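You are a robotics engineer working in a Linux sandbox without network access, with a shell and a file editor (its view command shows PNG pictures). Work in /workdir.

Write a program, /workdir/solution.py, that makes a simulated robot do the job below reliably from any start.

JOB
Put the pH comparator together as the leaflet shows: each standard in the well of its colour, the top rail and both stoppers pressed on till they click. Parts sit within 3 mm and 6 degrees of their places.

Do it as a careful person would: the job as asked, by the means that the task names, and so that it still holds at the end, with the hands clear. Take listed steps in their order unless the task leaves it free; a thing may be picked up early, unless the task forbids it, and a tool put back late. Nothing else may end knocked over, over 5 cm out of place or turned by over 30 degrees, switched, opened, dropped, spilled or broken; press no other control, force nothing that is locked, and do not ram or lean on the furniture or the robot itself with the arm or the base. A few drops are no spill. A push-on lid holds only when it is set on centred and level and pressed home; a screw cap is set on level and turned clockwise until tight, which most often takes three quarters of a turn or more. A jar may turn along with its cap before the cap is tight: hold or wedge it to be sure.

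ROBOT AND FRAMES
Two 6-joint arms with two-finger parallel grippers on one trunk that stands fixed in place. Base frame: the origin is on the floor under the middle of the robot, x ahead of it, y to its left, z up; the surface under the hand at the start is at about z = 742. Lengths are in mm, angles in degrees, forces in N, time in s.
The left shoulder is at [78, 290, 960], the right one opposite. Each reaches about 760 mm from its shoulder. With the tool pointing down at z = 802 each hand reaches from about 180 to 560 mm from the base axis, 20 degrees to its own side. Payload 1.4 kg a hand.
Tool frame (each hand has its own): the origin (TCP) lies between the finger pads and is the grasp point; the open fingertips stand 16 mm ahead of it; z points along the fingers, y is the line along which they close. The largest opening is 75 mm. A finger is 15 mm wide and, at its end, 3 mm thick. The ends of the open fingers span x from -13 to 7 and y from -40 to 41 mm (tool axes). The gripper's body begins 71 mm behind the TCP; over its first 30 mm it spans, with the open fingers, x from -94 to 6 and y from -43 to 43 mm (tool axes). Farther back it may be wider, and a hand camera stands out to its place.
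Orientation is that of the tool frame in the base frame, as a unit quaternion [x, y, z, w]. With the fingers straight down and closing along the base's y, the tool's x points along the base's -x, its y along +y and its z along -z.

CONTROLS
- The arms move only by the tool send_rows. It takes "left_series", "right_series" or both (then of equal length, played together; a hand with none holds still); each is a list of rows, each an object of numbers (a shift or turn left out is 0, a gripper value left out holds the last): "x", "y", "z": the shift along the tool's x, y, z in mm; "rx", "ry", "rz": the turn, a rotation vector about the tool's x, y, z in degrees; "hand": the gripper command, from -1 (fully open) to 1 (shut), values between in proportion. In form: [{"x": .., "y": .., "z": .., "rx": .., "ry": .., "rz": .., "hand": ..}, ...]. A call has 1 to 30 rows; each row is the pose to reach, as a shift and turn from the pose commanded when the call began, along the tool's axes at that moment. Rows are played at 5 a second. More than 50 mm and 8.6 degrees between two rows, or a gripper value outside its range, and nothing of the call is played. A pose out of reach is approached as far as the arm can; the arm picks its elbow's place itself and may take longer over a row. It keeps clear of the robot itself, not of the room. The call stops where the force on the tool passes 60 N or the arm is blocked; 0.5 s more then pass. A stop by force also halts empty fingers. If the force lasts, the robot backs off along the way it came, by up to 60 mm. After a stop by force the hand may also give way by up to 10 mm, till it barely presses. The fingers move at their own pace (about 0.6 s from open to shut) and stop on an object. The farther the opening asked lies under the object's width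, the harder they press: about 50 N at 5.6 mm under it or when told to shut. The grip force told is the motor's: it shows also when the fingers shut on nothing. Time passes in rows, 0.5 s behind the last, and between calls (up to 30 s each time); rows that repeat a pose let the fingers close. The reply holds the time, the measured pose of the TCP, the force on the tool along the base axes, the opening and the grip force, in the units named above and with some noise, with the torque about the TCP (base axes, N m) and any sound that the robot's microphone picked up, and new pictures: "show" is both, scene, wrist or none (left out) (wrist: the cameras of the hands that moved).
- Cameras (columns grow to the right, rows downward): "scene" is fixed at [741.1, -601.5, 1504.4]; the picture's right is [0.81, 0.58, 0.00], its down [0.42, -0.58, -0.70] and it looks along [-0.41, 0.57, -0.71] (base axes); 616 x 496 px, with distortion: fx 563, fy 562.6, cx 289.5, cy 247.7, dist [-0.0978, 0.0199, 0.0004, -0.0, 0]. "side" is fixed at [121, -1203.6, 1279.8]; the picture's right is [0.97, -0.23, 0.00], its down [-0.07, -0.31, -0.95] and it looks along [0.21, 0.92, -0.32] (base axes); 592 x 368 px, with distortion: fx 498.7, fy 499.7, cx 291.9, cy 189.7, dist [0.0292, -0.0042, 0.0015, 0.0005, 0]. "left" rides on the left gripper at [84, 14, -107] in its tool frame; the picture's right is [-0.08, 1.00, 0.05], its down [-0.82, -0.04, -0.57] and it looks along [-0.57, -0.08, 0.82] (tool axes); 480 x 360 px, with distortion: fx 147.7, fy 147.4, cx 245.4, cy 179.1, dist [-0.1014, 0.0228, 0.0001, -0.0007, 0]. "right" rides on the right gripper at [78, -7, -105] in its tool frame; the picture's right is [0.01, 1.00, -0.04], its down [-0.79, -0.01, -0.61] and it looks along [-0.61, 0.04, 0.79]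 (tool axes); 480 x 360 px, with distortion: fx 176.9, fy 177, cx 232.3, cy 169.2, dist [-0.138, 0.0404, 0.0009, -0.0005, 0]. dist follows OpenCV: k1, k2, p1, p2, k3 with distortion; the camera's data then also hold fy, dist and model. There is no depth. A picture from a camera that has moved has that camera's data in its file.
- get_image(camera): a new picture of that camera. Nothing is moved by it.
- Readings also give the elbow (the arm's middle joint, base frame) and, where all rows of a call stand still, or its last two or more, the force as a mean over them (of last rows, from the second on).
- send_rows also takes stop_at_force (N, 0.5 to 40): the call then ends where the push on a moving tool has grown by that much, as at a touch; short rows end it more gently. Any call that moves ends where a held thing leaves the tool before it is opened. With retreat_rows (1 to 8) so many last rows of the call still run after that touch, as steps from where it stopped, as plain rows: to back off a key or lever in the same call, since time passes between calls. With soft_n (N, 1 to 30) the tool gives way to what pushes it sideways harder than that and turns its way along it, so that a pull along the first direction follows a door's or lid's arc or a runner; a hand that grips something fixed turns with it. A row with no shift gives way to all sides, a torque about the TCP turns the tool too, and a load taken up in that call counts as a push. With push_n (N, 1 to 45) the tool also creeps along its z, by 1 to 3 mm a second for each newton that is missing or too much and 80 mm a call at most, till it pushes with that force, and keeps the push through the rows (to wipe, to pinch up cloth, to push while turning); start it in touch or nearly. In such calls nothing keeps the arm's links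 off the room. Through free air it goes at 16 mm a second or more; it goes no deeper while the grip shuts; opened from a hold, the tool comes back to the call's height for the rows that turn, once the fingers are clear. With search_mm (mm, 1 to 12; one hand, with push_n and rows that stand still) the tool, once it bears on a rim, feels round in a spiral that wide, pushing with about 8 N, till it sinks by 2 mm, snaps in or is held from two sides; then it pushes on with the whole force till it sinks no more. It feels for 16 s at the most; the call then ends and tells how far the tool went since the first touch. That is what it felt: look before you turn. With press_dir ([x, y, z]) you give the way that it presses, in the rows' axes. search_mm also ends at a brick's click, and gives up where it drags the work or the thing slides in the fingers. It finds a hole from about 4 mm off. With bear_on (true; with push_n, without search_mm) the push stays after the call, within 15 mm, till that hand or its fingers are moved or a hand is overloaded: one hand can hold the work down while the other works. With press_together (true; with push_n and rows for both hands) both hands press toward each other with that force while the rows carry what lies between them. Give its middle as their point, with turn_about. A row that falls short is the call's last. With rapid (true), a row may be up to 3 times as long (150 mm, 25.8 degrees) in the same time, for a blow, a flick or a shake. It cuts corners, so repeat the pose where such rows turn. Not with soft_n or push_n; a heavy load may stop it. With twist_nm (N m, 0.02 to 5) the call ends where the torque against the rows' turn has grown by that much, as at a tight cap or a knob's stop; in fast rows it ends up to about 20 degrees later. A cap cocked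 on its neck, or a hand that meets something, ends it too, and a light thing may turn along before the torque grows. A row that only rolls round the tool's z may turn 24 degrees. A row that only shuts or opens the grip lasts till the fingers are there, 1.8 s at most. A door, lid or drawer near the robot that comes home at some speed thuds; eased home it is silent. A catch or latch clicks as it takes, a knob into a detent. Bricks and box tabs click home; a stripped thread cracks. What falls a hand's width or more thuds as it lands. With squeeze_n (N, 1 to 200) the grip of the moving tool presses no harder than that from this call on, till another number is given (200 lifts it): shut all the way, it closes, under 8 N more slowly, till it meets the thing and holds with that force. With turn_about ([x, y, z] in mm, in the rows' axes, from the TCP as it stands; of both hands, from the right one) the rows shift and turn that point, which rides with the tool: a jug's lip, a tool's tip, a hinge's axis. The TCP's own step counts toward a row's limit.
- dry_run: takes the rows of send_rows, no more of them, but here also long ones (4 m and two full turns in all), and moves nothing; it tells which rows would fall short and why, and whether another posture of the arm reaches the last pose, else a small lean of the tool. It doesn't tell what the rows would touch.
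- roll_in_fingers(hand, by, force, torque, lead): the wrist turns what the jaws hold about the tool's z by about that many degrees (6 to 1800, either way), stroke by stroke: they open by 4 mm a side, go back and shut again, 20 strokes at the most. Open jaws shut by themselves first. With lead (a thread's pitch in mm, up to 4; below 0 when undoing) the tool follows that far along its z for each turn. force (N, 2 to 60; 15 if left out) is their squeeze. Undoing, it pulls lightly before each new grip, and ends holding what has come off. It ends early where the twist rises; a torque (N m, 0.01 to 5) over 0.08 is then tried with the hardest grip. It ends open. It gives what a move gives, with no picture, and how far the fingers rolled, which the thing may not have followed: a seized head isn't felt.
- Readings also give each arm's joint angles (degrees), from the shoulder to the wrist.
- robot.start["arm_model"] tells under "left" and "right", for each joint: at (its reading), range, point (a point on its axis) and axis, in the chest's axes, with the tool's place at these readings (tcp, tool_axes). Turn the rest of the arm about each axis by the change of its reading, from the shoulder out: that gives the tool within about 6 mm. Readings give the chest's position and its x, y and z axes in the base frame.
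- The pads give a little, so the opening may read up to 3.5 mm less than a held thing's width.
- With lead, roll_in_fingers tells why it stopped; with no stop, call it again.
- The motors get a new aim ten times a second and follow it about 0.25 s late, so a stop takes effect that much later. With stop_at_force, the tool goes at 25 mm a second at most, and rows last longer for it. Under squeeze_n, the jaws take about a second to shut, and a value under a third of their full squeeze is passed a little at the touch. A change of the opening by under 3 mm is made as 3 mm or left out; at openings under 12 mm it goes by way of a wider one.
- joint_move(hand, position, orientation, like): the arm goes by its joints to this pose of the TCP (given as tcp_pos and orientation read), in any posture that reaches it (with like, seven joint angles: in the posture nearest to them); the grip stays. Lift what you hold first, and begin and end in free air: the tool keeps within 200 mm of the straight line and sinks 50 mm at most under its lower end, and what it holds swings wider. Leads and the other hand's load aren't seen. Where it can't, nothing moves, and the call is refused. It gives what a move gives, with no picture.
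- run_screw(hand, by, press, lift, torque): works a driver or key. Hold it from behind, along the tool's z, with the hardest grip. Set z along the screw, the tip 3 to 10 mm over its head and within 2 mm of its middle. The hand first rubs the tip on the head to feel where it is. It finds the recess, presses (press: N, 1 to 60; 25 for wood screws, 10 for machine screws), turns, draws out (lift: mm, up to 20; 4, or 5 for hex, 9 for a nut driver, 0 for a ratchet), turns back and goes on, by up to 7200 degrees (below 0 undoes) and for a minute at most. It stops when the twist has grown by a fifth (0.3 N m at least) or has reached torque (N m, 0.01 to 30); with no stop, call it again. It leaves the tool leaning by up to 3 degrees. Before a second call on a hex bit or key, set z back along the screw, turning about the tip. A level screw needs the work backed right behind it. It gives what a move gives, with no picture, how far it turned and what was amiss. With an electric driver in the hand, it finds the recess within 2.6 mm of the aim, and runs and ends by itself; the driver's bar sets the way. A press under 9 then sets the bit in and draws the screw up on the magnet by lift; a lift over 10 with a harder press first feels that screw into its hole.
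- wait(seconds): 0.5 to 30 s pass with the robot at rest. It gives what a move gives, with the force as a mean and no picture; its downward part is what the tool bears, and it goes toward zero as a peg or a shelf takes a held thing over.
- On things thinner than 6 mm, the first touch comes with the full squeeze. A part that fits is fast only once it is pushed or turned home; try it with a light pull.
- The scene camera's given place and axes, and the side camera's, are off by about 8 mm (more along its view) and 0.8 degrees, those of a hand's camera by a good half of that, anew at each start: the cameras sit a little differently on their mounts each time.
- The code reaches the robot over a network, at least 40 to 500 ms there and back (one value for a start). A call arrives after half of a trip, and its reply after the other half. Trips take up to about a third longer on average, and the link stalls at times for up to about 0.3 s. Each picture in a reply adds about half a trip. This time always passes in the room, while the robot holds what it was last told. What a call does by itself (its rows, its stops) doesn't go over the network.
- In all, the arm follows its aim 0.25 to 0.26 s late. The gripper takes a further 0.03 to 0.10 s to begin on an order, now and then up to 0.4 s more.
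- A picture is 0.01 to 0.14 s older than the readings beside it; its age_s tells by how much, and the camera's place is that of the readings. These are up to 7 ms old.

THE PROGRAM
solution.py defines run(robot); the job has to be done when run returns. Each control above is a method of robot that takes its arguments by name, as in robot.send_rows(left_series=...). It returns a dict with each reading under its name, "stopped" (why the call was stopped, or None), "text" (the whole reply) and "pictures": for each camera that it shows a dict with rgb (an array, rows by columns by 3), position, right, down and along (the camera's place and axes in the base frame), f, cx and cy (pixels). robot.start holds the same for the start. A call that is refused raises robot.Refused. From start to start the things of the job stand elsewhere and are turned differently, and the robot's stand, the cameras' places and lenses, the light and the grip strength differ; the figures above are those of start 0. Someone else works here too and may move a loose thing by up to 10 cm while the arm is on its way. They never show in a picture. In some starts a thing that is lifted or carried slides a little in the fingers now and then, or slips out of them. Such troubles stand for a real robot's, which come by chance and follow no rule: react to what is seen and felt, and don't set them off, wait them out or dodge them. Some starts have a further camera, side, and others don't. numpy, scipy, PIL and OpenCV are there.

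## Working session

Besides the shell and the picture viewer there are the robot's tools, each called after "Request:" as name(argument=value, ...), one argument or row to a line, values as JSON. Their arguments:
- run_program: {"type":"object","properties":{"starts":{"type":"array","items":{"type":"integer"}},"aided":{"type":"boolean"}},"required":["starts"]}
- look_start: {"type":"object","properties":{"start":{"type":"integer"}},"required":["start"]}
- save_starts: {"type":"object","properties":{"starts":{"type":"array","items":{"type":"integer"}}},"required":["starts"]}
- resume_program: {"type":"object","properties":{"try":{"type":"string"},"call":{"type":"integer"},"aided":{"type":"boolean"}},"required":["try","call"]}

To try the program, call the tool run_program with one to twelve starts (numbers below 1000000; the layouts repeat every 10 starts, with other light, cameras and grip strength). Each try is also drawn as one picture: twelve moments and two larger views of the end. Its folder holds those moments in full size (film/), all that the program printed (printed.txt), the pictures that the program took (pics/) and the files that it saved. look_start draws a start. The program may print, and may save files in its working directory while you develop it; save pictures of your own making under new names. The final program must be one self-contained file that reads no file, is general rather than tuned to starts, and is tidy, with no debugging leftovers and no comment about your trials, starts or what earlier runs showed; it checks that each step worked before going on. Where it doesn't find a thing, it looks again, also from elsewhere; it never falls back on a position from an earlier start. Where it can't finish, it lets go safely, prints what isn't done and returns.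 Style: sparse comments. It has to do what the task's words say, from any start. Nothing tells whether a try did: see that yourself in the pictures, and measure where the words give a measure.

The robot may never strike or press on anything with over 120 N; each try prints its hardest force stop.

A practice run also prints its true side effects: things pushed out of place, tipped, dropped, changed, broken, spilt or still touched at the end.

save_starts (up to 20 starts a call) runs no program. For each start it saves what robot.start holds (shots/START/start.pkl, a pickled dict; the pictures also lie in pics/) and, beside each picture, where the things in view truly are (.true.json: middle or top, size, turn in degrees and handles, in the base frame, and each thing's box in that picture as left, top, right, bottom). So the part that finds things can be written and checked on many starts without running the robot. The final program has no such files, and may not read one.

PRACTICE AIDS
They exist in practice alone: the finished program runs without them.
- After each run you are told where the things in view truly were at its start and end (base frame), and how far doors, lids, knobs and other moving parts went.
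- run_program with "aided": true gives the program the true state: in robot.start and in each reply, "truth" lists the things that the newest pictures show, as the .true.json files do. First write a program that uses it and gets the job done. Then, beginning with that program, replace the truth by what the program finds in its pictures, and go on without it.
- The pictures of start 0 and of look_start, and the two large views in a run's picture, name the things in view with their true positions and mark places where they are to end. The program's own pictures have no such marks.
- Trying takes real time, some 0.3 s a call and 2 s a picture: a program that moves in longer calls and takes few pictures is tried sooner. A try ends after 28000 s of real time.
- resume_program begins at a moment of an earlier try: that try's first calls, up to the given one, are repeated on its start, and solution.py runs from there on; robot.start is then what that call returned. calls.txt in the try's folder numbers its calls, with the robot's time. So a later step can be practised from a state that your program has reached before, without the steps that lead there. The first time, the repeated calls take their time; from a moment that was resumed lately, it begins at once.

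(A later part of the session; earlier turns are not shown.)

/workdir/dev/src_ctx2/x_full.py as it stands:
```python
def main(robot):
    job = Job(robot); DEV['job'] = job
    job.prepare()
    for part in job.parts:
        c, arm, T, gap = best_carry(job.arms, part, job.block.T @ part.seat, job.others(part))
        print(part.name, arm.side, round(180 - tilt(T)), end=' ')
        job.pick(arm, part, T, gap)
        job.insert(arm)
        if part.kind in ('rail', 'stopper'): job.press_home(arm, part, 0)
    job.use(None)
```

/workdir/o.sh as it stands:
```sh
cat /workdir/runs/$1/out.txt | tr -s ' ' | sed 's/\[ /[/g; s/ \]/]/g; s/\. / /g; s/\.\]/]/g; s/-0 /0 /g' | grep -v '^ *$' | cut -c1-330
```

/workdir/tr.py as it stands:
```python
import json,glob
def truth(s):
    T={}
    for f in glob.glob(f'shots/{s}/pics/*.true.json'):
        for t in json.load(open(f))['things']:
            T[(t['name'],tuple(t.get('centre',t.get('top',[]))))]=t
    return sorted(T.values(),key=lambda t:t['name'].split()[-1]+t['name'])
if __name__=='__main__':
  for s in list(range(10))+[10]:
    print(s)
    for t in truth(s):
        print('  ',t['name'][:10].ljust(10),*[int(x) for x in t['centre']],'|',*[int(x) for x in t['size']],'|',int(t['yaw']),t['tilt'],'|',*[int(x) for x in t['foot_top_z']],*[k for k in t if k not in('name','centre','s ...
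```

```bash
cd /workdir && cat src/d_arm.py src/e_plan.py
```

```text
# ---------------------------------------------------------------- arms

JOINTS = [0, 1, 3, 4, 5, 6]
TRUNK = Box(-200, 148, -417, 417, -180, -85)
HULL = [(60, 0, -150), (75, 0, -110), (-44, 38, -60), (-44, -38, -60)]


class Linkage:
    """Closed-form kinematics of one arm in the base frame, for single poses or stacks of them."""

    def __init__(self, model, chest):
        self.rest, self.limits = np.array(model["at"])[JOINTS], np.array(model["range"])[JOINTS].T
        P, A = np.array(model["point"])[JOINTS] + chest, np.array(model["axis"])[JOINTS]
        R = Rotation.from_matrix(np.transpose(model["tool_axes"])).as_matrix()
        self.chest, self.foot, self.swing = chest, P[0], heading(P[3] - P[0])
        out = about(2, self.swing)[:, 0]
        wrist = P[4] + A[4] * ((P[5] - P[4]) @ A[4])
        self.wrist = (wrist - model["tcp"] - chest) @ R
        self.links = np.diff([(p - P[0]) @ (out + 1j * UP) for p in (*P[:4], wrist)])
        self.sign = np.sign([A[0, 2], *(A[1:4] @ np.cross(UP, out)), A[4] @ out, -A[5] @ R[:, 2]])
        self.bend = self.wrist_angles(self.swing, R)
        self.limits[0, 2] = self.rest[2] - np.angle(self.links[1] / self.links[2], deg=True) + 7

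    @staticmethod
    def wrist_angles(swing, R):
        M = about(2, -swing) @ R @ DOWN
        return np.degrees(np.stack([np.arctan2(M[..., 0, 2], M[..., 2, 2]), -np.arcsin(np.clip(M[..., 1, 2], -1, 1)),
                                    np.arctan2(M[..., 1, 0], M[..., 1, 1])], -1))

    def chain(self, q, stretch=0):
        """Upper arm, forearm and wrist link as complex numbers, outward + i * up."""
        d = (q - self.rest) * self.sign
        return self.links[1:] * (1 + stretch / abs(self.links[1:])) * np.exp(-1j * np.radians(np.cumsum(d[..., 1:4], -1)))

    def forward(self, q, stretch=0):
        d = (q - self.rest) * self.sign
        w = self.links[0] + self.chain(q, stretch).sum(-1)
        Z = about(2, self.swing + d[..., 0])
        R = (Z @ about(1, self.bend[0] + d[..., 1:4].sum(-1)) @ about(0, self.bend[1] + d[..., 4])
             @ about(2, self.bend[2] + d[..., 5]) @ DOWN)
        return pose(self.foot + Z[..., 0] * w.real[..., None] + UP * w.imag[..., None] - R @ self.wrist, R)

    def inverse(self, T, stretch=0):
        upper, fore, last = self.links[1:] * (1 + stretch / abs(self.links[1:]))
        w = T[..., :3, 3] + T[..., :3, :3] @ self.wrist - self.foot
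        bend = wrap(self.wrist_angles(heading(w), T[..., :3, :3]) - self.bend)
        z = np.hypot(w[..., 0], w[..., 1]) + 1j * w[..., 2] - self.links[0] - last * np.exp(-1j * np.radians(bend[..., 0]))
        cosine = (abs(z) ** 2 + abs(upper) ** 2 - abs(fore) ** 2) / (2 * abs(z) * abs(upper))
        elbow = z / abs(z) * abs(upper) * np.exp(1j * np.arccos(np.clip(cosine, -1, 1)))
        a, b = -np.angle(elbow / upper, deg=True), -np.angle((z - elbow) / fore, deg=True)
        d = np.stack([heading(w) - self.swing, a, b - a, bend[..., 0] - b, bend[..., 1], bend[..., 2]], -1)
        return self.rest + d * self.sign

    def loads(self, q):
        """Rough gravity torques on the joints, N m."""
        upper, fore, last = np.moveaxis(self.chain(q).real, -1, 0) / 1000
        lean = -0.4 * np.sin(np.radians(self.bend[1] + (q[..., 4] - self.rest[4]) * self.sign[4]))
        return np.stack([0 * last, 30 * upper + 19 * fore + 19 * last, 19 * (fore + last), 19 * last, lean, 0 * last], -1) * self.sign

    def room(self, q):
        """Degrees left to the nearest joint limit; fewer near full stretch, the trunk or the shoulder."""
        X = apply(self.forward(q), HULL)
        free = np.minimum(TRUNK.distance(X - self.chest) - 55, norm(X - self.foot - 60 * UP, axis=-1) - 108)
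        return np.minimum(np.minimum((q - self.limits[0]) * [1, 1, 0.4, 1, 1, 1], self.limits[1] - q).min(-1), free.min(-1) / 3)


# An arm's unknowns: joint zeros, backlash, sag, link lengths, camera mount, stand and the kit's scale.
ZERO, PLAY, SAG, STRETCH, MOUNT, STAND, SCALE = np.s_[0:6, 6:12, 12:18, 18:21, 21:27, 27:33, 33]
GUESS = np.r_[[0] * 6, 0.17, 0.1, 0.05, 0.05, 0.1, 0.08, 0, 0.08, 0, 0.5, 0.85, 0, [0] * 13, 1.0, 0, 1.02]
DOUBT = np.r_[2, 2, 2, 3, 3, 3, [0.06] * 6, 0.01, 0.07, 0.12, 0.3, 0.4, 0.01, [1.2] * 3, [4] * 3, [0.5] * 3,
              20, 20, 15, 0.5, 0.6, 3, 0.05]
JITTER = np.diag(np.square([0.5, 0.5, 0.5, 0.14, 0.14, 0.14]))
# How far each joint trails its command, in degrees: by itself, and more for each N m that it bears.
DRAG, LOAD_DRAG = np.array([[0.42, 0.47, 0.68, 0.8, 0.86, 0.8], [0, 0.12, 0.05, 0, 1.15, 0]])
# How far each joint gives to a N m, and the share of the arm's weight that the motors leave unborne.
GIVE, DROOP = np.degrees(1 / np.array([80, 80, 80, 10, 10, 10])), 0.045
ROW_KEYS = ("x", "y", "z", "rx", "ry", "rz")


class Arm:
    """One arm: a self-calibrating model of where it truly is, and moves that allow for joint friction."""

    def __init__(self, robot, side):
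        self.robot, self.side = robot, side
        self.linkage = Linkage(robot.start["arm_model"][side], np.array(robot.start["chest position"]))
        self.x, self.spread, self.sightings = GUESS.copy(), np.diag(DOUBT ** 2), []
        self.kit = pose()
        self.trim, self.lag = np.zeros(6), np.zeros(6)
        self.held = self.grip = None
        self.snapped = False
        self.read(robot.start)
        self.command, self.synced = self.reading, False
        self.bracket = inv(self.reading) @ View(robot.start["pictures"][side]).T

    def read(self, reply):
        def get(key):
            return np.array(reply[f"{self.side}_{key}"], float)

        told = pose(get("tcp_pos"), Rotation.from_quat(get("orientation")).as_matrix())
        q = get("joint angles")[JOINTS]
        r, A = jacobian(lambda x: np.r_[(x - q) / 0.04, offset(self.linkage.forward(x), told) / 0.08], q)
        self.q = q - np.linalg.lstsq(A, r, rcond=None)[0]
        self.reading = self.linkage.forward(self.q)
        self.gap, self.force, self.reply = float(get("finger_gap")), get("wrist_force"), reply
        self.snapped |= any(row.startswith("heard") and ("snap" in row or "click" in row) for row in reply["text"].splitlines())

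    def tool_at(self, q, lag, x):
        true = q + x[ZERO] - x[PLAY] * lag + x[SAG] * self.linkage.loads(q)
        T = inv(nudged(self.kit, x[STAND])) @ self.linkage.forward(true, x[STRETCH])
        T[..., :3, 3] /= x[SCALE]
        return T

    def camera_on_tool(self, x):
        T = nudged(self.bracket, x[MOUNT])
        T[:3, 3] /= x[SCALE]
        return T

    @property
    def tool(self):
        return self.tool_at(self.q, self.lag, self.x)

    @property
    def foot(self):
        return apply(inv(nudged(self.kit, self.x[STAND])), self.linkage.foot) / self.x[SCALE]

    def joints_for(self, T):
        T = nudged(self.kit, self.x[STAND]) @ pose(T[..., :3, 3] * self.x[SCALE], T[..., :3, :3])
        q = self.linkage.inverse(T, self.x[STRETCH]) - self.x[ZERO]
        return q - self.x[SAG] * self.linkage.loads(q - self.x[SAG] * self.linkage.loads(q))

    def room(self, T):
        return self.linkage.room(self.joints_for(T))

    # -- seeing

    def hand_mask(self, view):
        mask, back = np.zeros_like(view.mask), inv(nudged(self.bracket, self.x[MOUNT]))

        def fill(points, grow):
            u = view.lens(apply(back, points))[:, None] + grow * circle(0, 1, 8)[:, :2]
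            cv2.fillConvexPoly(mask, cv2.convexHull(u.reshape(-1, 2).round().astype(np.int32)), 255)

        for side, k in itertools.product((-1, 1), range(len(FINGER) - 1)):
            fill([(x, side * (self.gap / 2 + t), z) for z, x0, x1, thick in FINGER[k:k + 2]
                  for x in (x0, x1) for t in (0, thick)], 2.5 + 1.5 * k)
        fill(grid((-90, 10), np.linspace(-47, 47, 5), (-62, -101)).T, 9)
        fill(grid((-70, -15), (-30, 30), (-100, -130, -150)).T, 9)
        return mask

    def predict(self, q, lag, T):
        """How far camera pose T is from the model's, and the model's derivative by its unknowns."""
        r, A = jacobian(lambda x: offset(T, self.tool_at(q, lag, x) @ self.camera_on_tool(x)), self.x, 1e-4)
        return r, -A

    def look(self, block, parts, touching):
        """Take a picture and find the camera's pose from block and board; in free air, learn from it."""
        view = View(self.robot.get_image(camera=self.side)["pictures"][self.side])
        view.mask = self.hand_mask(view)
        view.T = guess = self.tool @ self.camera_on_tool(self.x)
        A = self.predict(self.q, self.lag, guess)[1]
        spread = A @ self.spread @ A.T + JITTER * (9 if touching else 1)
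        seen = locate_camera(view, spread, block, parts, len(self.sightings) < 8)
        if seen and not touching:
            soften = inv(np.eye(6) + seen[0] @ JITTER)
            self.learn((self.q, self.lag, guess, soften @ seen[0], soften @ seen[1]))
        view.tool = view.T @ inv(self.camera_on_tool(self.x))
        view.error = offset(view.tool, self.tool)
        return view

    def learn(self, sighting):
        self.sightings.append(sighting)
        anew = len(self.sightings) <= 12
        for _ in range(3 if anew else 1):
            H = np.diag(DOUBT ** -2.0) if anew else inv(self.spread)
            b = H @ (GUESS - self.x) * anew
            for q, lag, T, info, pull in self.sightings if anew else [sighting]:
                r, A = self.predict(q, lag, T)
                H, b = H + A.T @ info @ A, b + A.T @ (info @ r + pull)
            self.spread = inv(H)
            self.x = self.x + self.spread @ b

    # -- moving

    def send(self, commands, gap=None, **options):
        """Play joint commands as rows. Rows count from the last commanded pose, so that is tracked."""
        commands = np.clip(commands, self.linkage.limits[0] + 1, self.linkage.limits[1] - 1)
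        poses = [self.command]
        for T in self.linkage.forward(commands):
            last, d = poses[-1], offset(T, poses[-1])
            n = 1 + int(max(norm(d[:3]) / 48, norm(d[3:]) / 8.3))
            poses += [nudged(last, d * (k + 1) / n) for k in range(n)]
        hand = {} if gap is None else {"hand": float(np.clip(1 - gap / 37.5, -1, 1))}
        for first in range(1, len(poses), 30):
            steps = [offset(inv(self.command) @ T, pose()) for T in poses[first:first + 30]]
            steps = [np.r_[s[:3].round(1), s[3:].round(2)] for s in steps]
            rows = [dict(zip(ROW_KEYS, map(float, s)), **hand) for s in steps]
            self.read(self.robot.send_rows(**{self.side + "_series": rows}, **options))
            self.command = self.command @ nudged(pose(), steps[-1])
            if self.reply["stopped"] or "out of reach" in self.reply["text"]:
                self.command, self.synced = self.reading, False
                break
            trail = self.linkage.inverse(self.command) - self.q
            self.lag = np.where(abs(trail) > 0.5 * self.drag(self.q), np.sign(trail), self.lag)
        return self.reply

    def drag(self, q):
        return DRAG + LOAD_DRAG * abs(self.linkage.loads(q))

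    def sync(self, q=None):
        """Give an absolute command, after which the commanded pose is known exactly."""
        q = np.clip(self.q if q is None else q, self.linkage.limits[0] + 3, self.linkage.limits[1] - 3)
        T = self.linkage.forward(q)
        p, quat = T[:3, 3].round(1), Rotation.from_matrix(T[:3, :3]).as_quat().round(3)
        self.read(self.robot.joint_move(hand=self.side, position=p.tolist(), orientation=quat.tolist(),
                                        like=np.insert(q, 2, 0).tolist()))
        self.synced = not self.reply["stopped"]
        self.command = pose(p, Rotation.from_quat(quat).as_matrix()) if self.synced else self.reading

    def lead(self, path, way, gap=None):
        """Take the joints along path, commanding each ahead by its drag in the way that it turns."""
        ahead = way * (self.drag(path) + self.x[PLAY]) - DROOP * GIVE * self.linkage.loads(path)
        self.send(np.pad(path + ahead + self.trim, ((0, 2), (0, 0)), "edge"), gap)

    def follow(self, path, gap=None):
        way, last = np.zeros_like(path), self.q - self.x[PLAY] * self.lag
        for k, q in enumerate(path):
            way[k] = np.sign(q - last) * (abs(q - last) > 0.06)
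            last = np.where(way[k], q, last)
        for k in range(len(path) - 2, -1, -1):
            way[k] = np.where(way[k], way[k], way[k + 1])
        for k in range(len(path)):
            way[k] = np.where(way[k], way[k], way[k - 1] if k else self.lag)
        self.lead(path, way, gap)

    def arc(self, A, B, pace):
        """Joint path from tool pose A to B that sweeps round the arm's foot; pace is units a row."""
        a, b = A[:3, 3] - self.foot, B[:3, 3] - self.foot
        sweep = wrap(heading(b) - heading(a))
        b, twist = about(2, -sweep) @ b, offset(pose(R=about(2, -sweep) @ B[:3, :3]), A)[3:]
        qa, qb = self.joints_for(A), self.joints_for(B)
        n = int(max(norm(B[:3, 3] - A[:3, 3]), 6 * (norm(twist) + abs(sweep)), 6 * abs(qb - qa)[5]) / pace * 1.5) + 2
        t = np.arange(1, n + 1) / n
        t = t * t * (3 - 2 * t)
        T = self.tool_at(qa + t[:, None] * (qb - qa), 0, self.x)
        p = self.foot + (about(2, sweep * t) @ (a + t[:, None] * (b - a))[..., None])[..., 0]
        for share in (1, 0.5, 0):
            path = self.joints_for(shifted(T, share * (p - T[:, :3, 3])))
            if self.linkage.room(path).min() > min(2, self.linkage.room(qa), self.linkage.room(qb)) - 0.5:
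                break
        return path

    def move(self, *goals, pace=35, gap=None):
        stops = [self.tool, *goals]
        self.follow(np.concatenate([self.arc(A, B, pace) for A, B in zip(stops, goals)]), gap)

    def shift(self, d, pace):
        self.move(shifted(self.tool, d), pace=pace)

    def levers(self, q, point):
        """How a point of the tool's frame moves with each joint, units a degree."""
        return jacobian(lambda q: apply(self.tool_at(q, 0, self.x), point), q)[1]

    def settle(self, T, points, tolerance, most=np.inf):
        """Come down on pose T until these points of the tool's frame are within tolerance of their places.

        Small corrections make the joints stick and jump, so each try lifts off and brings all of them in sliding.
        False if a try misses by more than most: then something is in the way.
        """
        q = self.joints_for(T)
        J = self.levers(q, np.mean(points, axis=0))
        back = np.r_[1, 1.8 * np.sign(J[2, 1:3]), 0, 0, 1.4]
        back[3:5] = np.clip(np.linalg.solve(J[:2, 3:5], -J[:2] @ back), -6, 6)
        for k in range(9):
            self.lead(q + np.outer((1, 1, 1, 1, 0.75, 0.5, 0.25, 0), back), np.outer([1] * 3 + [-1] * 5, np.sign(back)))
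            miss = norm((apply(T, points) - apply(self.tool, points)) * [1, 1, 0.6], axis=1).max()
            print(round(miss, 1), end=' ')  # DBG
            if miss > most or not self.synced:
                return False
            if miss < tolerance * (1 + 0.1 * k):
                break
            self.trim = np.clip(self.trim + (q - self.q + self.x[PLAY] * self.lag) / min(k + 1.5, 3), -2, 2)
        return miss < 3 * tolerance

    def press(self, point, most):
        """Bear straight down with a point of the tool, harder and harder until something snaps, then ease off."""
        start = last = self.linkage.inverse(self.command)
        for force in range(4, most + 1, 4):
            command = start - GIVE * force * np.degrees(self.levers(self.q, point)[2]) / 1000
            self.send(np.pad(np.linspace(last, command, 4)[1:], ((0, 1), (0, 0)), "edge"))
            print('   ', self.force, apply(self.tool, point).round(1), self.snapped)  # DBG
            last = command
            if self.snapped or not self.synced:
                break
        if self.synced:
            self.send(np.linspace(last, start, 5)[1:])

    def fingers(self, gap, **options):
        row = {"hand": float(np.clip(1 - gap / 37.5, -1, 1))}
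        self.read(self.robot.send_rows(**{self.side + "_series": [row] * 2}, **options))

    def clasps(self, part):
        return abs(self.gap + 0.6 - 2 * part.radius * self.x[SCALE]) < 1.2 + 0.1 * part.radius

    def hang(self, T):
        """How far the hand and its load reach below the tool's origin."""
        X = hand_points(self, self.gap)
        if self.held:
            X = np.r_[X, apply(self.grip, self.held.corners)]
        return T[2, 3] - apply(T, X)[:, 2].min()

    def above(self, T, height):
        """T raised till the hand and its load clear a height, and drawn in as far as the arm's reach asks."""
        T = shifted(T, UP * max(0, height + self.hang(T) - T[2, 3]))
        inward = (self.foot - T[:3, 3]) * [1, 1, 0]
        T = shifted(T, np.outer(range(0, 80, 3), inward / norm(inward)))
        return T[np.minimum(self.joints_for(T)[:, 2] - self.linkage.limits[0, 2], 8).argmax()]

    def rise(self):
        """Go straight up out of whatever the hand is in, and on over the top of everything."""
        high = self.above(self.tool, SAFE_Z)
        climb = high[2, 3] - self.tool[2, 3]
        if climb > 8:
            steps = [self.above(self.tool, SAFE_Z - d) for d in np.linspace(climb, 0, int(climb / 8) + 2)[1:]]
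            self.follow(self.joints_for(np.array(steps)))

    def travel(self, T, gap=None):
        """Go to T over the top of everything."""
        self.rise()
        if not self.synced:
            self.sync()
        self.trim = np.zeros(6)
        self.move(self.above(T, SAFE_Z), T, gap=gap)

    def park(self):
        """Draw back to the arm's own side, high over the bench."""
        side = np.sign(self.linkage.foot[1])
        self.sync(self.linkage.inverse(pose(self.linkage.foot + [190, 170 * side, 50], aim(40 * side))))

    def viewpoints(self, target, heights, rolls=(0,), sides=(0,)):
        """Reachable tool poses whose camera has target in the free part of its picture."""
        yaw, pitch, roll, ahead, side, height = grid(range(-100, 101, 20), (-20, -10, 0, 15, 30, 45), rolls,
                                                     (2, 10, 18), sides, heights)
        R = aim(heading(target - self.foot) + yaw, pitch, roll)
        ray = (R @ about(1, -ahead) @ about(0, side))[:, :, 2]
        eye = target + ray * ((height - target[2]) / np.minimum(ray[:, 2], -0.1))[:, None]
        T = pose(eye - R @ self.camera_on_tool(self.x)[:3, 3], R)
        good = (self.room(T) > 6) & (T[:, 2, 3] > SAFE_Z + 16) & (norm(T[:, :2, 3] - self.foot[:2], axis=1) > 190)
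        return T[good], eye[good], np.c_[yaw, pitch, ahead][good]


# ---------------------------------------------------------------- planning

# For each kind: the height that the fingers reach down from, and how deep under it they may pinch.
PINCHES = {"screen": (56, (12,)), "standard": (57, (7, 9.5)), "rail": (20.2, (5.5,)), "cell": (48.3, (7, 10)),
           "stopper": (18.5, (5.3,)), "bottle": (36.6, (6.5,))}


class Spot:
    """A place for a part on the block or the board, at some depth under the opening that leads to it."""

    def __init__(self, base, local, depth=0):
        self.base, self.local, self.depth = base, local, depth
        self.over = max(OVER_Z - local[2, 3], depth + 14)

    @property
    def T(self):
        return self.base.T @ self.local


def floor_at(p):
    return np.where(BOARD.distance(np.asarray(p) * [1, 1, 0] - UP) < 0, 0.0, TABLE_Z)


def hand_points(arm, gap):
    points = []
    for z in (16, 11, 5, -1, -7, -15, -25, -35, -45, -53, -60):
        x0, x1, thick = (np.interp(-z, -FINGER[:, 0], FINGER[:, k]) for k in (1, 2, 3))
        ys = np.outer((-1, 1), (gap / 2, gap / 2 + thick)).ravel()
        points.append(grid(np.linspace(x0, x1, 2 + int((x1 - x0) / 9)), ys, (z,)).T)
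    points += [grid(np.linspace(-94, 7, 8), np.linspace(-45, 45, 7), (-65,)).T, grid((-94, 7), (-45, 0, 45), (-101,)).T,
               grid((-75, -13), (-30, 30), (-140, -200)).T, grid((25, 45), (-12, 12), (-100,)).T,
               grid(*[(-15, 0, 15)] * 3).T + arm.bracket[:3, 3] + [6, 0, -6]]
    return np.concatenate(points) / arm.x[SCALE]


def clearance(X, things):
    """For each set of points, the least distance to the things, the bench and the leaflet behind it."""
    d = np.minimum(X[..., 2] - TABLE_Z, 0.85 * (165 + 0.6 * X[..., 2] - X[..., 0]))
    low = X[..., 2] < SAFE_Z + 10
    if low.any():
        P = X[low]
        middle, span = P.mean(0), norm(P - P.mean(0), axis=1).max() + 20
        d[low] = np.min([d[low], BOARD.distance(P)] + [t.distance(P) for t in things if t.distance(middle) < span], axis=0)
    return d.min(-1)


def grips(part):
    """Tool poses in the part's frame, and what each costs."""
    top, depths = PINCHES[part.kind]
    pitch, depth, along = grid((-20, -10, 0, 8, 15, 21, 27, 33, 39, 45, 50), depths,
                               (0,) if part.round else range(-90, 91, 15))
    R = aim(90 + 0 * pitch, pitch)
    pinch = np.c_[2 - 0.364 * depth, 0 * depth, 16 - depth]
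    T = pose(np.c_[0 * along, along, top - depth] - (R @ pinch[..., None])[..., 0], R)
    return T, ((pitch - 15) / 15) ** 2 + 0.3 * (max(depths) - depth) + (along / 30) ** 2


def turns(part):
    """The turns that leave a part as it is."""
    return pose(R=about(2, np.arange(0, 360, 10 if part.round else 180)))


def stance_costs(arm, T, shifts, radius, margin, things):
    """What tool poses cost with the fingers margin clear of a radius. They must stay in reach when shifted."""
    q = arm.joints_for(T)
    room = np.min([arm.linkage.room(q)] + [arm.room(shifted(T, d)) + 1.5 for d in shifts], axis=0)
    ok, cost = room > 3, np.full(room.shape, np.inf)
    free = clearance(apply(T[ok], hand_points(arm, 2 * (radius + margin))), things)
    tight = 30 / np.clip(free, 1e-3, margin + 3) ** 2 + 15 / margin ** 2
    cost[ok] = np.where(free > 0.8, tight + (8 / room[ok]) ** 2 + (q[ok][:, 5] / 90) ** 2, np.inf)
    return cost


def takings(arm, part, holds, things):
    """For each hold on the part as it lies: the cost, tool pose and opening of the best way round."""
    T, margins = part.T @ turns(part)[:, None] @ holds, (3, 5, 8)
    cost = np.concatenate([stance_costs(arm, T, [OVER_Z * UP], part.radius, margin, things) for margin in margins])
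    k, i = np.divmod(cost.argmin(0), len(T))
    return cost.min(0), T[i, np.arange(len(holds))], 2 * (part.radius + np.take(margins, k)) * arm.x[SCALE]


def landings(arm, part, spot, holds, things):
    """For each hold: the cost of bringing the part to a spot, and how it is best turned there.

    A long part that is out of reach upright may enter leaning toward the robot, to be pushed upright after.
    """
    leans = np.arange(0, 1 if part.round or not spot.depth else 28, 3)
    local = (pose(np.outer(leans > 0, (spot.depth - 3) * UP), about(1, -leans))[:, None] @ turns(part)).reshape(-1, 4, 4)
    P, lean = spot.T @ local[:, None], tilt(local)[:, None]
    shifts = [(spot.over - local[:, None, 2:3, 3]) * UP, (spot.T[:3, 2] - P[..., :3, 2]) * (part.height - 8) + 15 * UP]
    cost = stance_costs(arm, P @ holds, shifts, part.radius, 3, things) + 6 * (lean > 1) + lean / 3
    return cost.min(0), local[cost.argmin(0), :3, :3]


def best_poke(arms, point, things, shifts=()):
    """The cheapest way to bring shut fingertips to a point: arm and tool pose."""
    yaw, pitch = grid(range(-180, 180, 10), range(5, 54, 3))
    T = pose(point - aim(yaw, pitch) @ TIP, aim(yaw, pitch))
    cost = np.array([stance_costs(arm, T, [25 * UP, *shifts], -5, 5, things) + (pitch / 12) ** 2 for arm in arms])
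    if cost.min() == np.inf:
        raise Trouble("no hand reaches the place to press")
    k, i = divmod(cost.argmin(), len(T))
    return arms[k], T[i]


def best_carry(arms, part, spots, things):
    """For each spot, the cheapest way for one of the arms to take the part there: cost, arm, tool pose, opening."""
    holds, price = grips(part)
    ways = [(np.inf, None, None, None)] * len(spots)
    for arm in arms:
        cost, T, gap = takings(arm, part, holds, things)
        ok = np.flatnonzero(cost < np.inf)
        for n, spot in enumerate(spots if len(ok) else ()):
            total = (cost + price)[ok] + landings(arm, part, spot, holds[ok], things)[0]
            if total.min() < ways[n][0]:
                ways[n] = total.min(), arm, T[ok[total.argmin()]], gap[ok[total.argmin()]]
    return ways
```

```bash
cd /workdir && cat src/f_job.py src/x_full.py src/z_dev.py
```

```text
# ---------------------------------------------------------------- the job

# The parts in the leaflet's order: name, where its foot ends, and the height of the opening it enters.
STEPS = ([("opal screen", (15.45, 0, 7.5), 25.5)]
         + [(name + " standard", (0, ring[1], 7.5), 26) for name, ring in zip(HUES, RINGS)]
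         + [("top rail", (0, 0, 57.5), 66.4)]
         + [(name + " cell", (-40.3, y, 7.5), 20) for name, y in (("middle", 14.9), ("outer", 74.8))]
         + [(name + " stopper", (-40.3, y, 49), 55.8) for name, y in (("middle", 14.9), ("outer", 74.8))]
         + [("indicator bottle", (-40.3, -67.4, 7.5), 20)])


# Where to aim, try by try, when a part doesn't go in: along the way that the hand leans, and across it.
AIMS = [(-0.3, 0), (-1.5, 0), (-0.7, 1.2), (-0.7, -1.2), (1.2, 0), (-3, 0), (0, 0), (-1.5, 2.2), (-1.5, -2.2), (2.7, 0), (-4.5, 0)]


def hsv(rgb):
    return cv2.cvtColor(np.float32([[rgb]]), cv2.COLOR_RGB2HSV)[0, 0]


def looks_right(part, views, others):
    """Whether the colours at the part's pose are the part's own."""
    (hue, tint, light), side = (hsv(colour(views, part, share * part.height, others)) for share in (1, 0.65))
    if part.kind == "rail":
        return 0 < light < 140
    if part.kind == "bottle":
        return tint > 0.3 and abs(wrap(hue)) < 25
    if part.kind == "standard" and (side[1] < 0.33 or min(HUES, key=lambda c: abs(wrap(HUES[c] - side[0]))) not in part.name):
        return False
    return tint < 0.26 and light > 115


class Job:
    def __init__(self, robot):
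        self.robot = robot
        self.arms = [Arm(robot, side) for side in ("left", "right")]
        self.parts = [Thing(name, *SHAPES[name.split()[-1]]) for name, _, _ in STEPS]
        self.block = BLOCK.at(pose())
        self.block.spread = np.diag([0.3, 0.3, 0.1]) ** 2
        for part, (_, foot, mouth) in zip(self.parts, STEPS):
            part.seat = Spot(self.block, pose(foot), mouth - foot[2])
        self.active, self.seated = None, []

    def others(self, part=None):
        return [RACKS, self.block] + [p for p in self.parts if p is not part and p.T is not None]

    def look(self, arm, touching=False):
        if arm.held:
            arm.held.T = arm.tool @ arm.grip
        if self.block.distance(arm.tool[:3, 3]) < 70 and len(arm.sightings) > 8:
            self.block.spread = np.diag([2, 2, 0.7]) ** 2
        view = arm.look(self.block, self.others()[2:], touching)
        for part in self.seated:
            part.T = part.seat.T
        return view

    def use(self, arm):
        if self.active not in (None, arm):
            self.active.rise()
            self.active.park()
        self.active = arm

    # -- finding things

    def find_block(self):
        for camera in ("scene", "side"):
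            view = View(self.robot.get_image(camera=camera)["pictures"][camera])
            rings = find_rings(view, (520, 0, 772), 480, range(-40, 41, 2))
            if rings:
                X = view.on_plane(np.array(list(rings.values())), 772)
                step, middle = np.polyfit(np.array(list(rings)) - 3, X, 1)
                return pose(middle - 26 * UP, about(2, heading(step) - 90))

    def calibrate(self, arm):
        """Look at the block from postures as unlike each other as can be."""
        self.use(arm)
        T, eye, _ = arm.viewpoints(RINGS[3] - [15, 0, 0], (170, 200, 240, 280), (-25, 0, 25), (-25, 0, 25))
        far = norm(eye - RINGS[3], axis=1)
        keep = (far < max(330, far.min() + 90)) & (T[:, 2, 3] > SAFE_Z + 40)
        T, far = T[keep], far[keep]
        q = arm.joints_for(T) * [2, 1, 0.7, 1, 1.5, 0.7]
        novelty = -far - 4 * abs(q[:, 5])
        taken, views = [], []
        while len(arm.sightings) < 8:
            if len(taken) == 16:
                raise Trouble(f"the {arm.side} hand's camera can't make out the block")
            taken.append(novelty.argmax())
            arm.move(T[taken[-1]])
            views.append(self.look(arm))
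            novelty = np.min([norm(q - q[k], axis=1) for k in taken], axis=0) - 0.15 * far - 999 * (arm.room(T) < 4)
        return [view for view in views if view.support]

    def scan(self, targets, height=235):
        """Pictures of the targets, each from the arm that gets nearest over it."""
        shots = {arm: [] for arm in sorted(self.arms, key=lambda arm: arm is not self.active)}
        for target in np.array(targets, float):
            choices = []
            for arm in shots:
                T, eye, angles = arm.viewpoints(target, (height,))
                cost = norm(eye[:, :2] - target[:2], axis=1) + abs(angles[:, 0]) + 4 * abs(angles[:, 2] - 10)
                choices += [(c + 60 * (arm is not self.active), arm, t) for c, t in zip(cost, T)]
            if choices:
                _, arm, T = min(choices, key=lambda choice: choice[0])
                shots[arm].append(T)
        views = []
        for arm, poses in shots.items():
            for T in poses:
                self.use(arm)
                arm.travel(T, gap=75)
                views.append(self.look(arm))
        return views

    def recognise(self, views, lo, hi):
        """Give poses to the parts that have none, from the views of the region between two corners."""
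        xs, ys = np.arange(lo[0], hi[0]), np.arange(lo[1], hi[1])
        for kind in ("rail", "screen", "bottle", "standard", "stopper", "cell"):
            wanted = [p for p in self.parts if p.kind == kind and p.T is None]
            for _, T, near in self.candidates(wanted[0], views, xs, ys) if wanted else ():
                for part in wanted:
                    if part.T is None and self.is_free(part.at(T)) and looks_right(part.at(T), near, self.others()):
                        part.T = T

    def is_free(self, part):
        top = apply(part.T, [0, 0, 0.8 * part.height])
        return min(thing.distance(top) for thing in self.others()) > min(part.radius, 6) - 1

    def candidates(self, part, views, xs, ys):
        """Upright poses at which the views show the part's shape, the clearest first."""
        top, found = part.solids[-1 if part.round else 0].hi, []
        outline = circle(0, top[0], 64) if part.round else rectangle(-top[0], top[0], -top[1], top[1], 0, 1)
        doubt = {"rail": (3, 5, 3, 1, 0, 2), "screen": (3, 5, 0.5, 0.3, 0, 2)}.get(part.kind, (3, 3, 0, 0, 0, 0))
        for z in (1, -5) if part.kind == "rail" else (0, TABLE_Z):
            edges = edge_map(views, z + part.height, xs, ys)
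            for score, i, j, yaw in outline_peaks(edges, outline, range(0, 1 if part.round else 180, 2), 30 if part.round else 4):
                guess = part.at(pose((xs[i], ys[j], z), about(2, yaw)))
                rim = BOARD.distance(guess.middle * [1, 1, 0] - 3.8 * UP)
                if score > 0.25 and (rim < 3 if z == 0 else rim > -3 or not part.round) and self.is_free(guess):
                    near = sorted((v for v in views if v.clear(v.project(guess.middle))), key=lambda v: norm(v.eye - guess.middle))[:6]
                    T, support = fit_pose(guess, near, self.others(), doubt) if near else (None, 0)
                    found.append((score * support, T, near))
        return sorted((f for f in found if f[0] > 0.1), key=lambda f: -f[0])

    def survey(self, views=()):
        targets = [(x, y, 20) for k, y in enumerate(range(-420, 400, 125)) for x in (30, -90, -200)[::(-1) ** k]]
        self.recognise([*views, *self.scan(targets)], (-290, -560), (170, 480))

    def prepare(self):
        for arm in self.arms:
            arm.park()
        kit = self.find_block()
        views = []
        for arm in self.arms:
            arm.kit = kit
            views += self.calibrate(arm)
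        self.survey(views)

    def search(self, part):
        """Find a part anew, first near its last place and then everywhere."""
        if part.T is not None:
            (x, y, _), part.T = part.middle, None
            targets = [(np.clip(x + dx, -210, 90), y + dy, 20) for dx, dy in ((0, 0), (70, 80), (70, -80), (-70, -80), (-70, 80))]
            self.recognise(self.scan(targets), (x - 260, y - 260), (x + 260, y + 260))
        if part.T is None:
            self.survey()
        if part.T is None:
            raise Trouble(f"the {part.name} is nowhere to be seen")

    def face_block(self, y=0):
        """A picture of the block from the front, which shows how high the parts sit."""
        choices = []
        for arm in self.arms:
            T, eye, angles = arm.viewpoints(apply(self.block.T, (0, y, 45)), (150, 175, 200), sides=(-15, 0, 15))
            cost = norm(eye - apply(self.block.T, (-130, y, 150)), axis=1) + abs(angles[:, 2] - 10)
            choices += [(c + 40 * (arm is not self.active), arm, t) for c, t in zip(cost, T)]
        _, arm, T = min(choices, key=lambda choice: choice[0])
        self.use(arm)
        arm.travel(T, gap=75)
        return self.look(arm)

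    # -- handling

    def confirm(self, part, view, least):
        """Update a loose part's pose from a close view. False if it doesn't show there."""
        doubt = (3, 3, 0, 0, 0, 0) if part.round else (3, 0.2, 0.3, 0, 0, 1)
        T, support = fit_pose(part, [view], self.others(part), doubt, (4, 3, 2, 2), part.T)
        print('check', offset(T, part.T)[[0, 1, 5]].round(1), round(support, 2), round(view.support, 2), end=' ')  # DBG
        if support > least:
            part.T = T
        return support > least

    def pick(self, arm, part, T, gap):
        self.use(arm)
        hold = inv(part.T) @ T
        over = arm.above(shifted(T, 35 * UP), OVER_Z)
        arm.travel(over, gap)
        arm.settle(over, [TIP], 2)
        view = self.look(arm)
        if not self.confirm(part, view, 0.22):
            raise Lost(part, "isn't where it was")
        T = nudged(part.T @ hold, -view.error)
        arm.move(shifted(T, 20 * UP), pace=15)
        if not arm.settle(T, [TIP], 1.3, 7):
            raise Lost(part, "couldn't be reached")
        arm.fingers(0)
        print('gap', arm.gap, end=' ')  # DBG
        if not arm.clasps(part):
            arm.fingers(gap)
            raise Lost(part, "wasn't between the fingers")
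        view = self.look(arm, True)
        self.confirm(part, view, 0.2)
        arm.held, arm.grip = part, inv(view.tool) @ part.T
        print('grip', offset(arm.grip, inv(hold)).round(1))  # DBG
        arm.shift(30 * UP, 8)

    def in_hand(self, arm):
        part, view = arm.held, self.look(arm)
        if not arm.clasps(part):
            arm.held = None
            raise Lost(part, "slipped out")
        T, support = fit_pose(part.at(view.tool @ arm.grip), [view], self.others(part), (0.5, 0.5, 0.5, 0.3, 0.5, 0.3), axes=view.tool)
        print('\n  in hand', offset(inv(view.tool) @ T, arm.grip).round(1), round(support, 2), round(view.support, 2), end=' ')  # DBG
        view.grip = inv(view.tool) @ T
        return view

    def put(self, arm, spot):
        part, view = arm.held, self.in_hand(arm)
        R = landings(arm, part, spot, inv(arm.grip)[None], self.others(part))[1][0]
        leaning = tilt(R) > 1
        print('lean', round(tilt(R)), end=' ')  # DBG

        def tool(height, along=0, across=0):
            T = spot.T @ pose(height * UP, R) @ inv(view.grip)
            return nudged(shifted(T, along * np.cross(T[:3, 1], UP) + across * T[:3, 1]), -view.error)

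        def miss():
            return apply(inv(spot.T) @ nudged(arm.tool, view.error) @ view.grip, part.feet) - part.feet @ R.T

        arm.travel(tool(spot.over))
        arm.settle(tool(spot.over), apply(view.grip, part.feet), 2)
        arm.move(tool(spot.depth + 14), pace=10)
        for along, across in AIMS:
            view = self.in_hand(arm)
            arm.settle(tool(spot.depth + 3, along, across), apply(view.grip, part.feet), 0.8, 7)
            print('at', miss()[:2 - part.round].ravel().round(1), end=' ')  # DBG
            arm.shift((spot.depth - miss()[:, 2].mean() - (1.5 if leaning or not spot.depth else 5.5)) * UP, 3)
            print('then', miss()[:2 - part.round].ravel().round(1), spot.depth, arm.force, end=' ')  # DBG
            if abs(miss()[:, :2]).max() < 1.3 if leaning else miss()[:, 2].max() < max(spot.depth - 2.5, 2):
                break
            arm.shift(14 * UP, 8)
        else:
            raise Trouble(f"the {part.name} won't go in")
        if spot.depth and not leaning:
            arm.shift(-(miss()[:, 2].max() + 3) * UP, 4)
        print('\n  seated', miss()[:2 - part.round].ravel().round(1), arm.force, 'block', offset(self.block.T, pose())[[0, 1, 5]].round(1))  # DBG
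        arm.held, part.T = None, spot.T
        arm.fingers(arm.gap + 7 + tilt(R) / 6)
        if leaning:
            arm.shift(spot.T[:3, 0] * (3 - R[0, 2] * (part.height - 8)), 2)
        arm.rise()

    def lifts(self, part, view):
        """How far the two ends of a part's foot are seen to be over its seat, or None if it isn't seen there."""
        levels = np.linspace(0, part.seat.depth, int(part.seat.depth / 4) + 2)
        fits = []
        for a, b in zip(levels, levels) if part.round else itertools.product(levels, levels):
            guess = part.at(part.seat.T @ pose((a + b) / 2 * UP, about(0, np.degrees((b - a) / 2 / part.length))))
            fits.append(fit_pose(guess, [view], self.others(part), (0.2, 0.2, 1, 0, 0, 0) if part.round else (0.2, 2, 1, 0.5, 0, 0)))
        T, support = max(fits, key=lambda fit: fit[1])
        lifts = apply(inv(part.seat.T) @ T, part.feet)[:, 2]
        print('  lifts', lifts.round(1), offset(T, part.seat.T).round(1), round(support, 2), round(fits[0][1], 2), round(view.support, 2))  # DBG
        return lifts if support > 0.2 else None

    def poke(self, point, things, shifts=()):
        arm, T = best_poke(self.arms, point, things, shifts)
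        self.use(arm)
        arm.travel(shifted(T, 22 * UP), 0)
        arm.settle(nudged(T, -self.look(arm).error), [TIP], 1.2)
        return arm

    def press_home(self, part, y):
        arm = self.poke(apply(part.T, (0, y, part.height + 5)), self.others())
        arm.snapped = False
        arm.shift(-6 * UP, 3)
        arm.press(TIP, 44)
        arm.rise()

    def route(self, part):
        """The next carry toward the part's seat: straight there, or to a spot where it can change hands."""
        things = self.others(part)
        best, spot = best_carry(self.arms, part, [part.seat], things)[0], part.seat
        if best[0] > 15 and part.round:
            spots = [Spot(self.block, pose((-40.3, 14.9, 7.5)), 12.5)] if part.kind == "standard" else []
            for relay, way in zip(spots, best_carry(self.arms, part, spots, things)):
                cost = way[0] + best_carry(self.arms, part.at(relay.T), [part.seat], things)[0][0] + 3
                if cost < best[0]:
                    best, spot = (cost, *way[1:]), relay
        if best[1] is None:
            raise Trouble(f"no hand can take the {part.name} to its place")
        return (*best[1:], spot)

    def fit(self, part):
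        while part not in self.seated:
            arm, T, gap, spot = self.route(part)
            print(part.name, arm.side, round(180 - tilt(T)), end=' ')  # DBG
            try:
                self.pick(arm, part, T, gap)
                arm.snapped = False
                self.put(arm, spot)
            except Lost as lost:
                print('!!', lost)
                self.search(part)
                continue
            if spot is part.seat:
                self.seated.append(part)
                self.lifts(part, self.look(arm) if part.round else self.face_block())
        if part.kind in ("rail", "stopper") and not arm.snapped:
            self.press_home(part, 0)

def main(robot):
    job = Job(robot); DEV['job'] = job
    job.prepare()
    for part in job.parts:
        job.fit(part)
    v = job.face_block()
    for part in job.parts: job.lifts(part, v)
    job.use(None)

DEV = {}


def run(robot):
    import pickle, traceback, time
    np.set_printoptions(suppress=True, precision=2, linewidth=220, legacy='1.25')
    log = [("start", {}, robot.start)]

    class Spy:
        start, Refused = robot.start, robot.Refused

        def __getattr__(self, name):
            def call(**k):
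                o = getattr(robot, name)(**k)
                log.append((name, k, o))
                ex = [l for l in o['text'].split('\n') if l and not l.startswith(('left', 'right', 'chest', 'clock'))]
                if name != 'get_image' and (ex or o['stopped']): print('<<', len(log) - 1, name, o['stopped'], ex, '>>')
                return o
            return call
    DEV['log'] = log
    views, moves = [], []
    look, send = Arm.look, Arm.send

    def spy_look(self, *a, **k):
        v = look(self, *a, **k)
        v.index = len(log) - 1
        views.append(dict(i=len(log) - 1, side=self.side, T=v.T, tool=v.tool, q=self.q, lag=self.lag, x=self.x, gap=self.gap, support=v.support, kit=self.kit, model=self.tool, bracket=self.bracket,
                          held=self.held and self.held.name, grip=self.grip, block=a[0].T, parts={p.name: p.T for p in a[1]}))
        return v

    def spy_send(self, commands, *a, **k):
        q0 = self.q
        o = send(self, commands, *a, **k)
        moves.append(dict(i=len(log) - 1, side=self.side, q0=q0, cmd=np.array(commands), q=self.q, loads=self.linkage.loads(self.q), synced=self.synced, tool=self.tool, force=self.force))
        return o
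    Arm.look, Arm.send = spy_look, spy_send
    t0 = time.process_time()
    import contextlib
    with open('out.txt', 'w') as fh:
        try:
            with contextlib.redirect_stdout(fh):
                main(Spy())
        except BaseException:
            fh.write(traceback.format_exc())
            print(traceback.format_exc()[-130:])
    print(DEV.get('summary', ''), end=' ')
    print('cpu', round(time.process_time() - t0), 'pics', len(views))
    pickle.dump(dict(log=log, views=views, moves=moves, notes=DEV.get('notes')), open("log.pkl", "wb"))
```

```bash
cd /workdir && cat lib.py; ls runs | tail -12; sh o.sh 017_start1 | tail -40
```

```text
import glob,pickle,sys,json
for f in sorted(glob.glob('/workdir/src/[a-w]_*.py')): exec(compile(open(f).read(),f,'exec'))
from PIL import Image
from tr import truth
np.set_printoptions(suppress=True,precision=2,linewidth=200)
SURVEYS={s:f'runs/009_start{s}' for s in (0,2,3,4,5,7,9)}; SURVEYS.update({1:'runs/008_start1',6:'runs/007_start6',8:'runs/007_start8'})
class FakeRobot:
    def __init__(s,start): s.start=start
def load(run):
    L=pickle.load(open(run+'/log.pkl','rb'))
    arms={s:Arm(FakeRobot(L['log'][0][2]),s) for s in('left','right')}
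    views=[]
    for d in L['views']:
        v=View(L['log'][d['i']][2]['pictures'][d['side']]); a=arms[d['side']]
        a.x,a.gap,a.kit,a.bracket=d['x'],d['gap'],d['kit'],d['bracket']
        v.mask=a.hand_mask(v); v.__dict__.update(d); views.append(v)
    return L,views,arms
def draw(v,things,S=3,box=None,others=(),gamma=1,col=(0,255,0)):
    im=(255*(v.image/255)**gamma).astype(np.uint8)
    if box is None: box=(0,0,*v.size)
    l,t,r,b=map(int,box)
    M=np.array([[S,0,(0.5-l)*S-0.5],[0,S,(0.5-t)*S-0.5]],float)
    im=cv2.warpAffine(im,M,(int((r-l)*S),int((b-t)*S)),flags=cv2.INTER_CUBIC)
    for th in things:
        X=apply(th.T,th.edges(v.eye)[:,:3]); X=X[v.sees(X,others)]
        for u in v.project(X): cv2.circle(im,tuple(((u@M[:,:2].T+M[:,2])*16).round().astype(int).tolist()),12,col,-1,cv2.LINE_AA,4)
    return im
def around(v,X,half):
    u=v.project(np.array(X,float)).round(); h=np.broadcast_to(half,2); return (*(u-h),*(u+h))
def sheet(ims,cols,out='v/a.png',labels=None):
    h=max(i.shape[0] for i in ims); w=max(i.shape[1] for i in ims)
    M=np.zeros((h*((len(ims)+cols-1)//cols),w*cols,3),np.uint8)
    for k,i in enumerate(ims):
        i=np.ascontiguousarray(np.clip(i,0,255).astype(np.uint8))
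        if i.ndim==2: i=np.dstack([i]*3)
        if labels: cv2.putText(i,str(labels[k]),(2,11),0,0.4,(0,0,0),3); cv2.putText(i,str(labels[k]),(2,11),0,0.4,(255,255,0),1)
        M[k//cols*h:k//cols*h+i.shape[0],k%cols*w:k%cols*w+i.shape[1]]=i
    Image.fromarray(M).save(out)
def all_edges(th,eye):
    e=apply(inv(th.T),eye); E=np.concatenate([s.edges(e,th.spacing) for s in th.solids]+th.marks)
    return np.c_[apply(th.T,E[:,:3]),E[:,3:]@th.T[:3,:3].T]
def fit_shape(make,p,views,others=(),reaches=(4,3,2,2),prior=3,maxd=400):
    p=np.array(p,float);p0=p.copy()
    for reach in reaches:
        H=np.eye(len(p))/np.square(prior); b=H@(p0-p); th=make(p); ths=[make(p+1e-4*e) for e in np.eye(len(p))]
        for v in views:
            E=all_edges(th,v.eye); ok=v.sees(E[:,:3],others)&~th.hides(v.eye,E[:,:3],-0.25)&(norm(E[:,:3]-v.eye,axis=1)<maxd)
            if ok.sum()<5: continue
            u,n,w=v.match(E[ok,:3],E[ok,3:],reach)
            r=((v.project(E[ok,:3])-u)*n).sum(1); w=w/(1+(r/(0.22*reach))**2)
            try: A=np.array([(((v.project(all_edges(t,v.eye)[ok,:3])-u)*n).sum(1)-r)/1e-4 for t in ths]).T
            except IndexError: continue
            H+=A.T@(A*w[:,None])/.36; b-=A.T@(w*r)/.36
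        p=p+np.linalg.solve(H,b)
    return p,np.sqrt(np.diag(inv(H)))
def replay(run,others=()):
    L=pickle.load(open(run+'/log.pkl','rb')); R=FakeRobot(L['log'][0][2])
    arms={s:Arm(R,s) for s in('left','right')}; views=[]
    for d in L['views']:
        a=arms[d['side']]; a.q,a.lag,a.gap,a.kit=d['q'],d['lag'],d['gap'],d['kit']
        R.get_image=lambda camera: L['log'][d['i']][2]
        before=a.tool; v=a.look(others); v.before=before; v.side=d['side']; v.q=a.q; v.lag=a.lag; views.append(v)
    return L,views,arms
BLK={0:(472,-25,6),1:(588,94,8),2:(585,-156,-2),3:(607,12,4),4:(466,26,14),5:(517,-71,7),6:(486,7,10),7:(528,-205,-7),8:(461,-59,-1),9:(586,-240,-9)}
def survey(s):
    L,V,arms=load(SURVEYS[s]); P,X=pickle.load(open(f'v/rep{s}.pkl','rb'))
    for v,(T,sup) in zip(V,P): v.T,v.support=T,sup
    for k in arms: arms[k].x=X[k]
    return V,arms
def kit_truth(s):
    T=truth(s%10); sc=[t for t in T if t['name']=='top rail'][0]['size'][0]/250
    z0=[t for t in T if t['name']=='opal screen'][0]['foot_top_z'][0]
    x,y,a=BLK[s%10]; K=pose((x,y,z0),about(2,a))@pose((15.85*sc,0,0))
    return [(t['name'],apply(inv(K),[*t['centre'][:2],t['foot_top_z'][0]])/sc,wrap(t['yaw']-a-90,180)) for t in T if 'bo' not in t['name'].split()[-1][:2] and 'block' not in t['name'] or 'bottle' in t['name']]
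def extra(o): return [l for l in o['text'].split('\n') if not l.startswith(('left_','right_','chest','clock','left joints','right joints'))]
def thing(n,T): return Thing(n,*SHAPES[n.split()[-1]]).at(T)
def posed(v,n): return thing(n,v.tool@v.grip if v.held==n else v.parts[n])
010_start0
011_start0
012_start0
013_start0
014_start3
015_start2
015_start3
016_start3
017_start1
017_start2
017_start3
017_start4
 in hand [-0.4 -0.3 0.1 0 -0.2 -0] 0.4 0.59 lean 0 1.6 
 in hand [0.1 0.6 -0.2 -0.1 0.1 0.1] 0.45 0.52 1.9 1.6 0.4 at [-0.1 0.5 15.5] then [0.2 0.3 7.5] 12.5 [0.5 -0.5 0.6] 
 seated [0.3 0.2 0.5] [-1 -0.8 4] block [4.3 1 -1]
 lifts [0.4 0.4] [0.1 0.1 0.4 0 0 0] 0.4 0.4 0.5
middle stopper right 39 1.5 check [-0.4 -0.4 0] 0.0 0.56 !! the middle stopper isn't where it was
middle stopper right 50 1.8 check [0.7 0.7 -0] 0.1 0 !! the middle stopper isn't where it was
middle stopper right 50 2.9 2.6 1.1 check [1.7 0.3 -0] 0.11 0 !! the middle stopper isn't where it was
middle stopper right 50 1.8 check [1.5 0.6 0] 0.49 0.37 1.7 0.7 gap 19.4 check [0.3 1.7 0] 0.47 0.57 grip [0.9 0.4 1.2 0.2 0.5 0.1]
 in hand [-0.2 0.1 -0.2 0 -0.2 0] 0.3 0.57 lean 0 1.7 
 in hand [0 -0.1 0.1 0 0 -0] 0.32 0.54 0.7 at [0.1 0.1 10.6] then [-0.1 0.6 1.6] 6.799999999999997 [0.4 0.6 0.8] 
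 seated [1.3 1.6 0.6] [-0.3 -0.6 2] block [3.3 1.4 -1.1]
 lifts [0.4 0.4] [-0.1 0.1 0.4 0 0 -0] 0.54 0.54 0.55
2.6 2.0 1.2 [1.7 -2 8.3] [-34.2 16.4 67.2] False
<< 461 send_rows None ['heard: snap'] >>
 [3.4 -1.5 15.1] [-34.2 16.5 65.8] True
outer stopper right 50 0.5 check [0.7 -0.3 0] 0.6 0.58 0.9 gap 19.2 check [-2.5 2.5 0] 0.33 0.4 grip [3.9 -0.4 -3.7 0.2 -0.6 0.3]
 in hand [0.2 0.3 0.1 0 0.2 0] 0.35 0.51 lean 0 0.9 
 in hand [0.1 0.3 0.3 0 0 -0] 0.24 0.59 1.2 1.6 0.9 at [-0.8 0.5 10.2] then [2.4 3 7.6] 6.799999999999997 [0.1 1 0.7] 
 in hand [0.2 0.2 0.3 0 0 0] 0.3 0.61 1.3 3.1 1.1 0.7 at [-1.5 -1.1 8.7] then [1 0.9 7.2] 6.799999999999997 [-1 0.5 2.1] 
 in hand [0 0.3 0.2 0 0 0] 0.25 0.59 0.9 0.9 0.9 at [-1.3 -0.1 8.6] then [1.5 2.9 7.1] 6.799999999999997 [-0.1 0.9 2.6] 
 in hand [0 0.2 0.2 0 0 -0] 0.23 0.59 1.7 1.4 1.2 2.0 1.3 1.5 2.2 1.5 1.5 at [1.3 -1.7 11.6] then [4.3 -0.1 7.1] 6.799999999999997 [-0.3 -0.4 2.1] 
 in hand [0.1 0.2 0.3 0 0 0] 0.21 0.6 0.8 at [1.6 0.5 9.7] then [5.7 3.6 7.8] 6.799999999999997 [-0.8 -0.2 1.8] 
 in hand [0 -0.2 0.2 0 0 -0] 0.22 0.55 1.0 0.6 at [-2.8 -1.8 9.6] then [-0.3 0.3 6.9] 6.799999999999997 [-0.8 -1 2.2] 
 in hand [0.1 0.3 0.2 0 0 0] 0.29 0.58 0.9 0.6 at [0.5 -0.2 10.3] then [3.9 2.7 8] 6.799999999999997 [-0.6 0 2.2] 
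 in hand [0.1 0.2 0.2 0 0 0] 0.2 0.58 0.9 0.3 at [-2.9 0.6 9.7] then [-0.8 2.9 6.8] 6.799999999999997 [-1.4 -0.4 2.4] 
 in hand [0.1 0.2 0.2 0 0 0] 0.19 0.61 1.7 0.8 at [0.1 -2.7 11.1] then [3 -0.1 7.2] 6.799999999999997 [-0.3 0.7 1.6] 
 in hand [0 0.2 0.2 0 0 0] 0.25 0.6 1.4 3.8 2.2 1.3 1.1 1.5 1.7 1.4 0.6 at [2 2 8.9] then [5.5 5.3 7.4] 6.799999999999997 [-0.2 0 2.4] 
 in hand [0.1 0.1 0.2 0 0 0] 0.25 0.54 0.6 at [-3 -2.4 9.9] then [-1.3 -0.8 7.1] 6.799999999999997 [-0.4 -0.9 1.8] Traceback (most recent call last):
 File "solution.py", line 1312, in run
 main(Spy())
 ~~~~^^^^^^^
 File "solution.py", line 1266, in main
 job.fit(part)
 ~~~~~~~^^^^^^
 File "solution.py", line 1251, in fit
 self.put(arm, spot)
 ~~~~~~~~^^^^^^^^^^^
 File "solution.py", line 1194, in put
 raise Trouble(f"the {part.name} won't go in")
<run_path>.Trouble: the outer stopper won't go in
```

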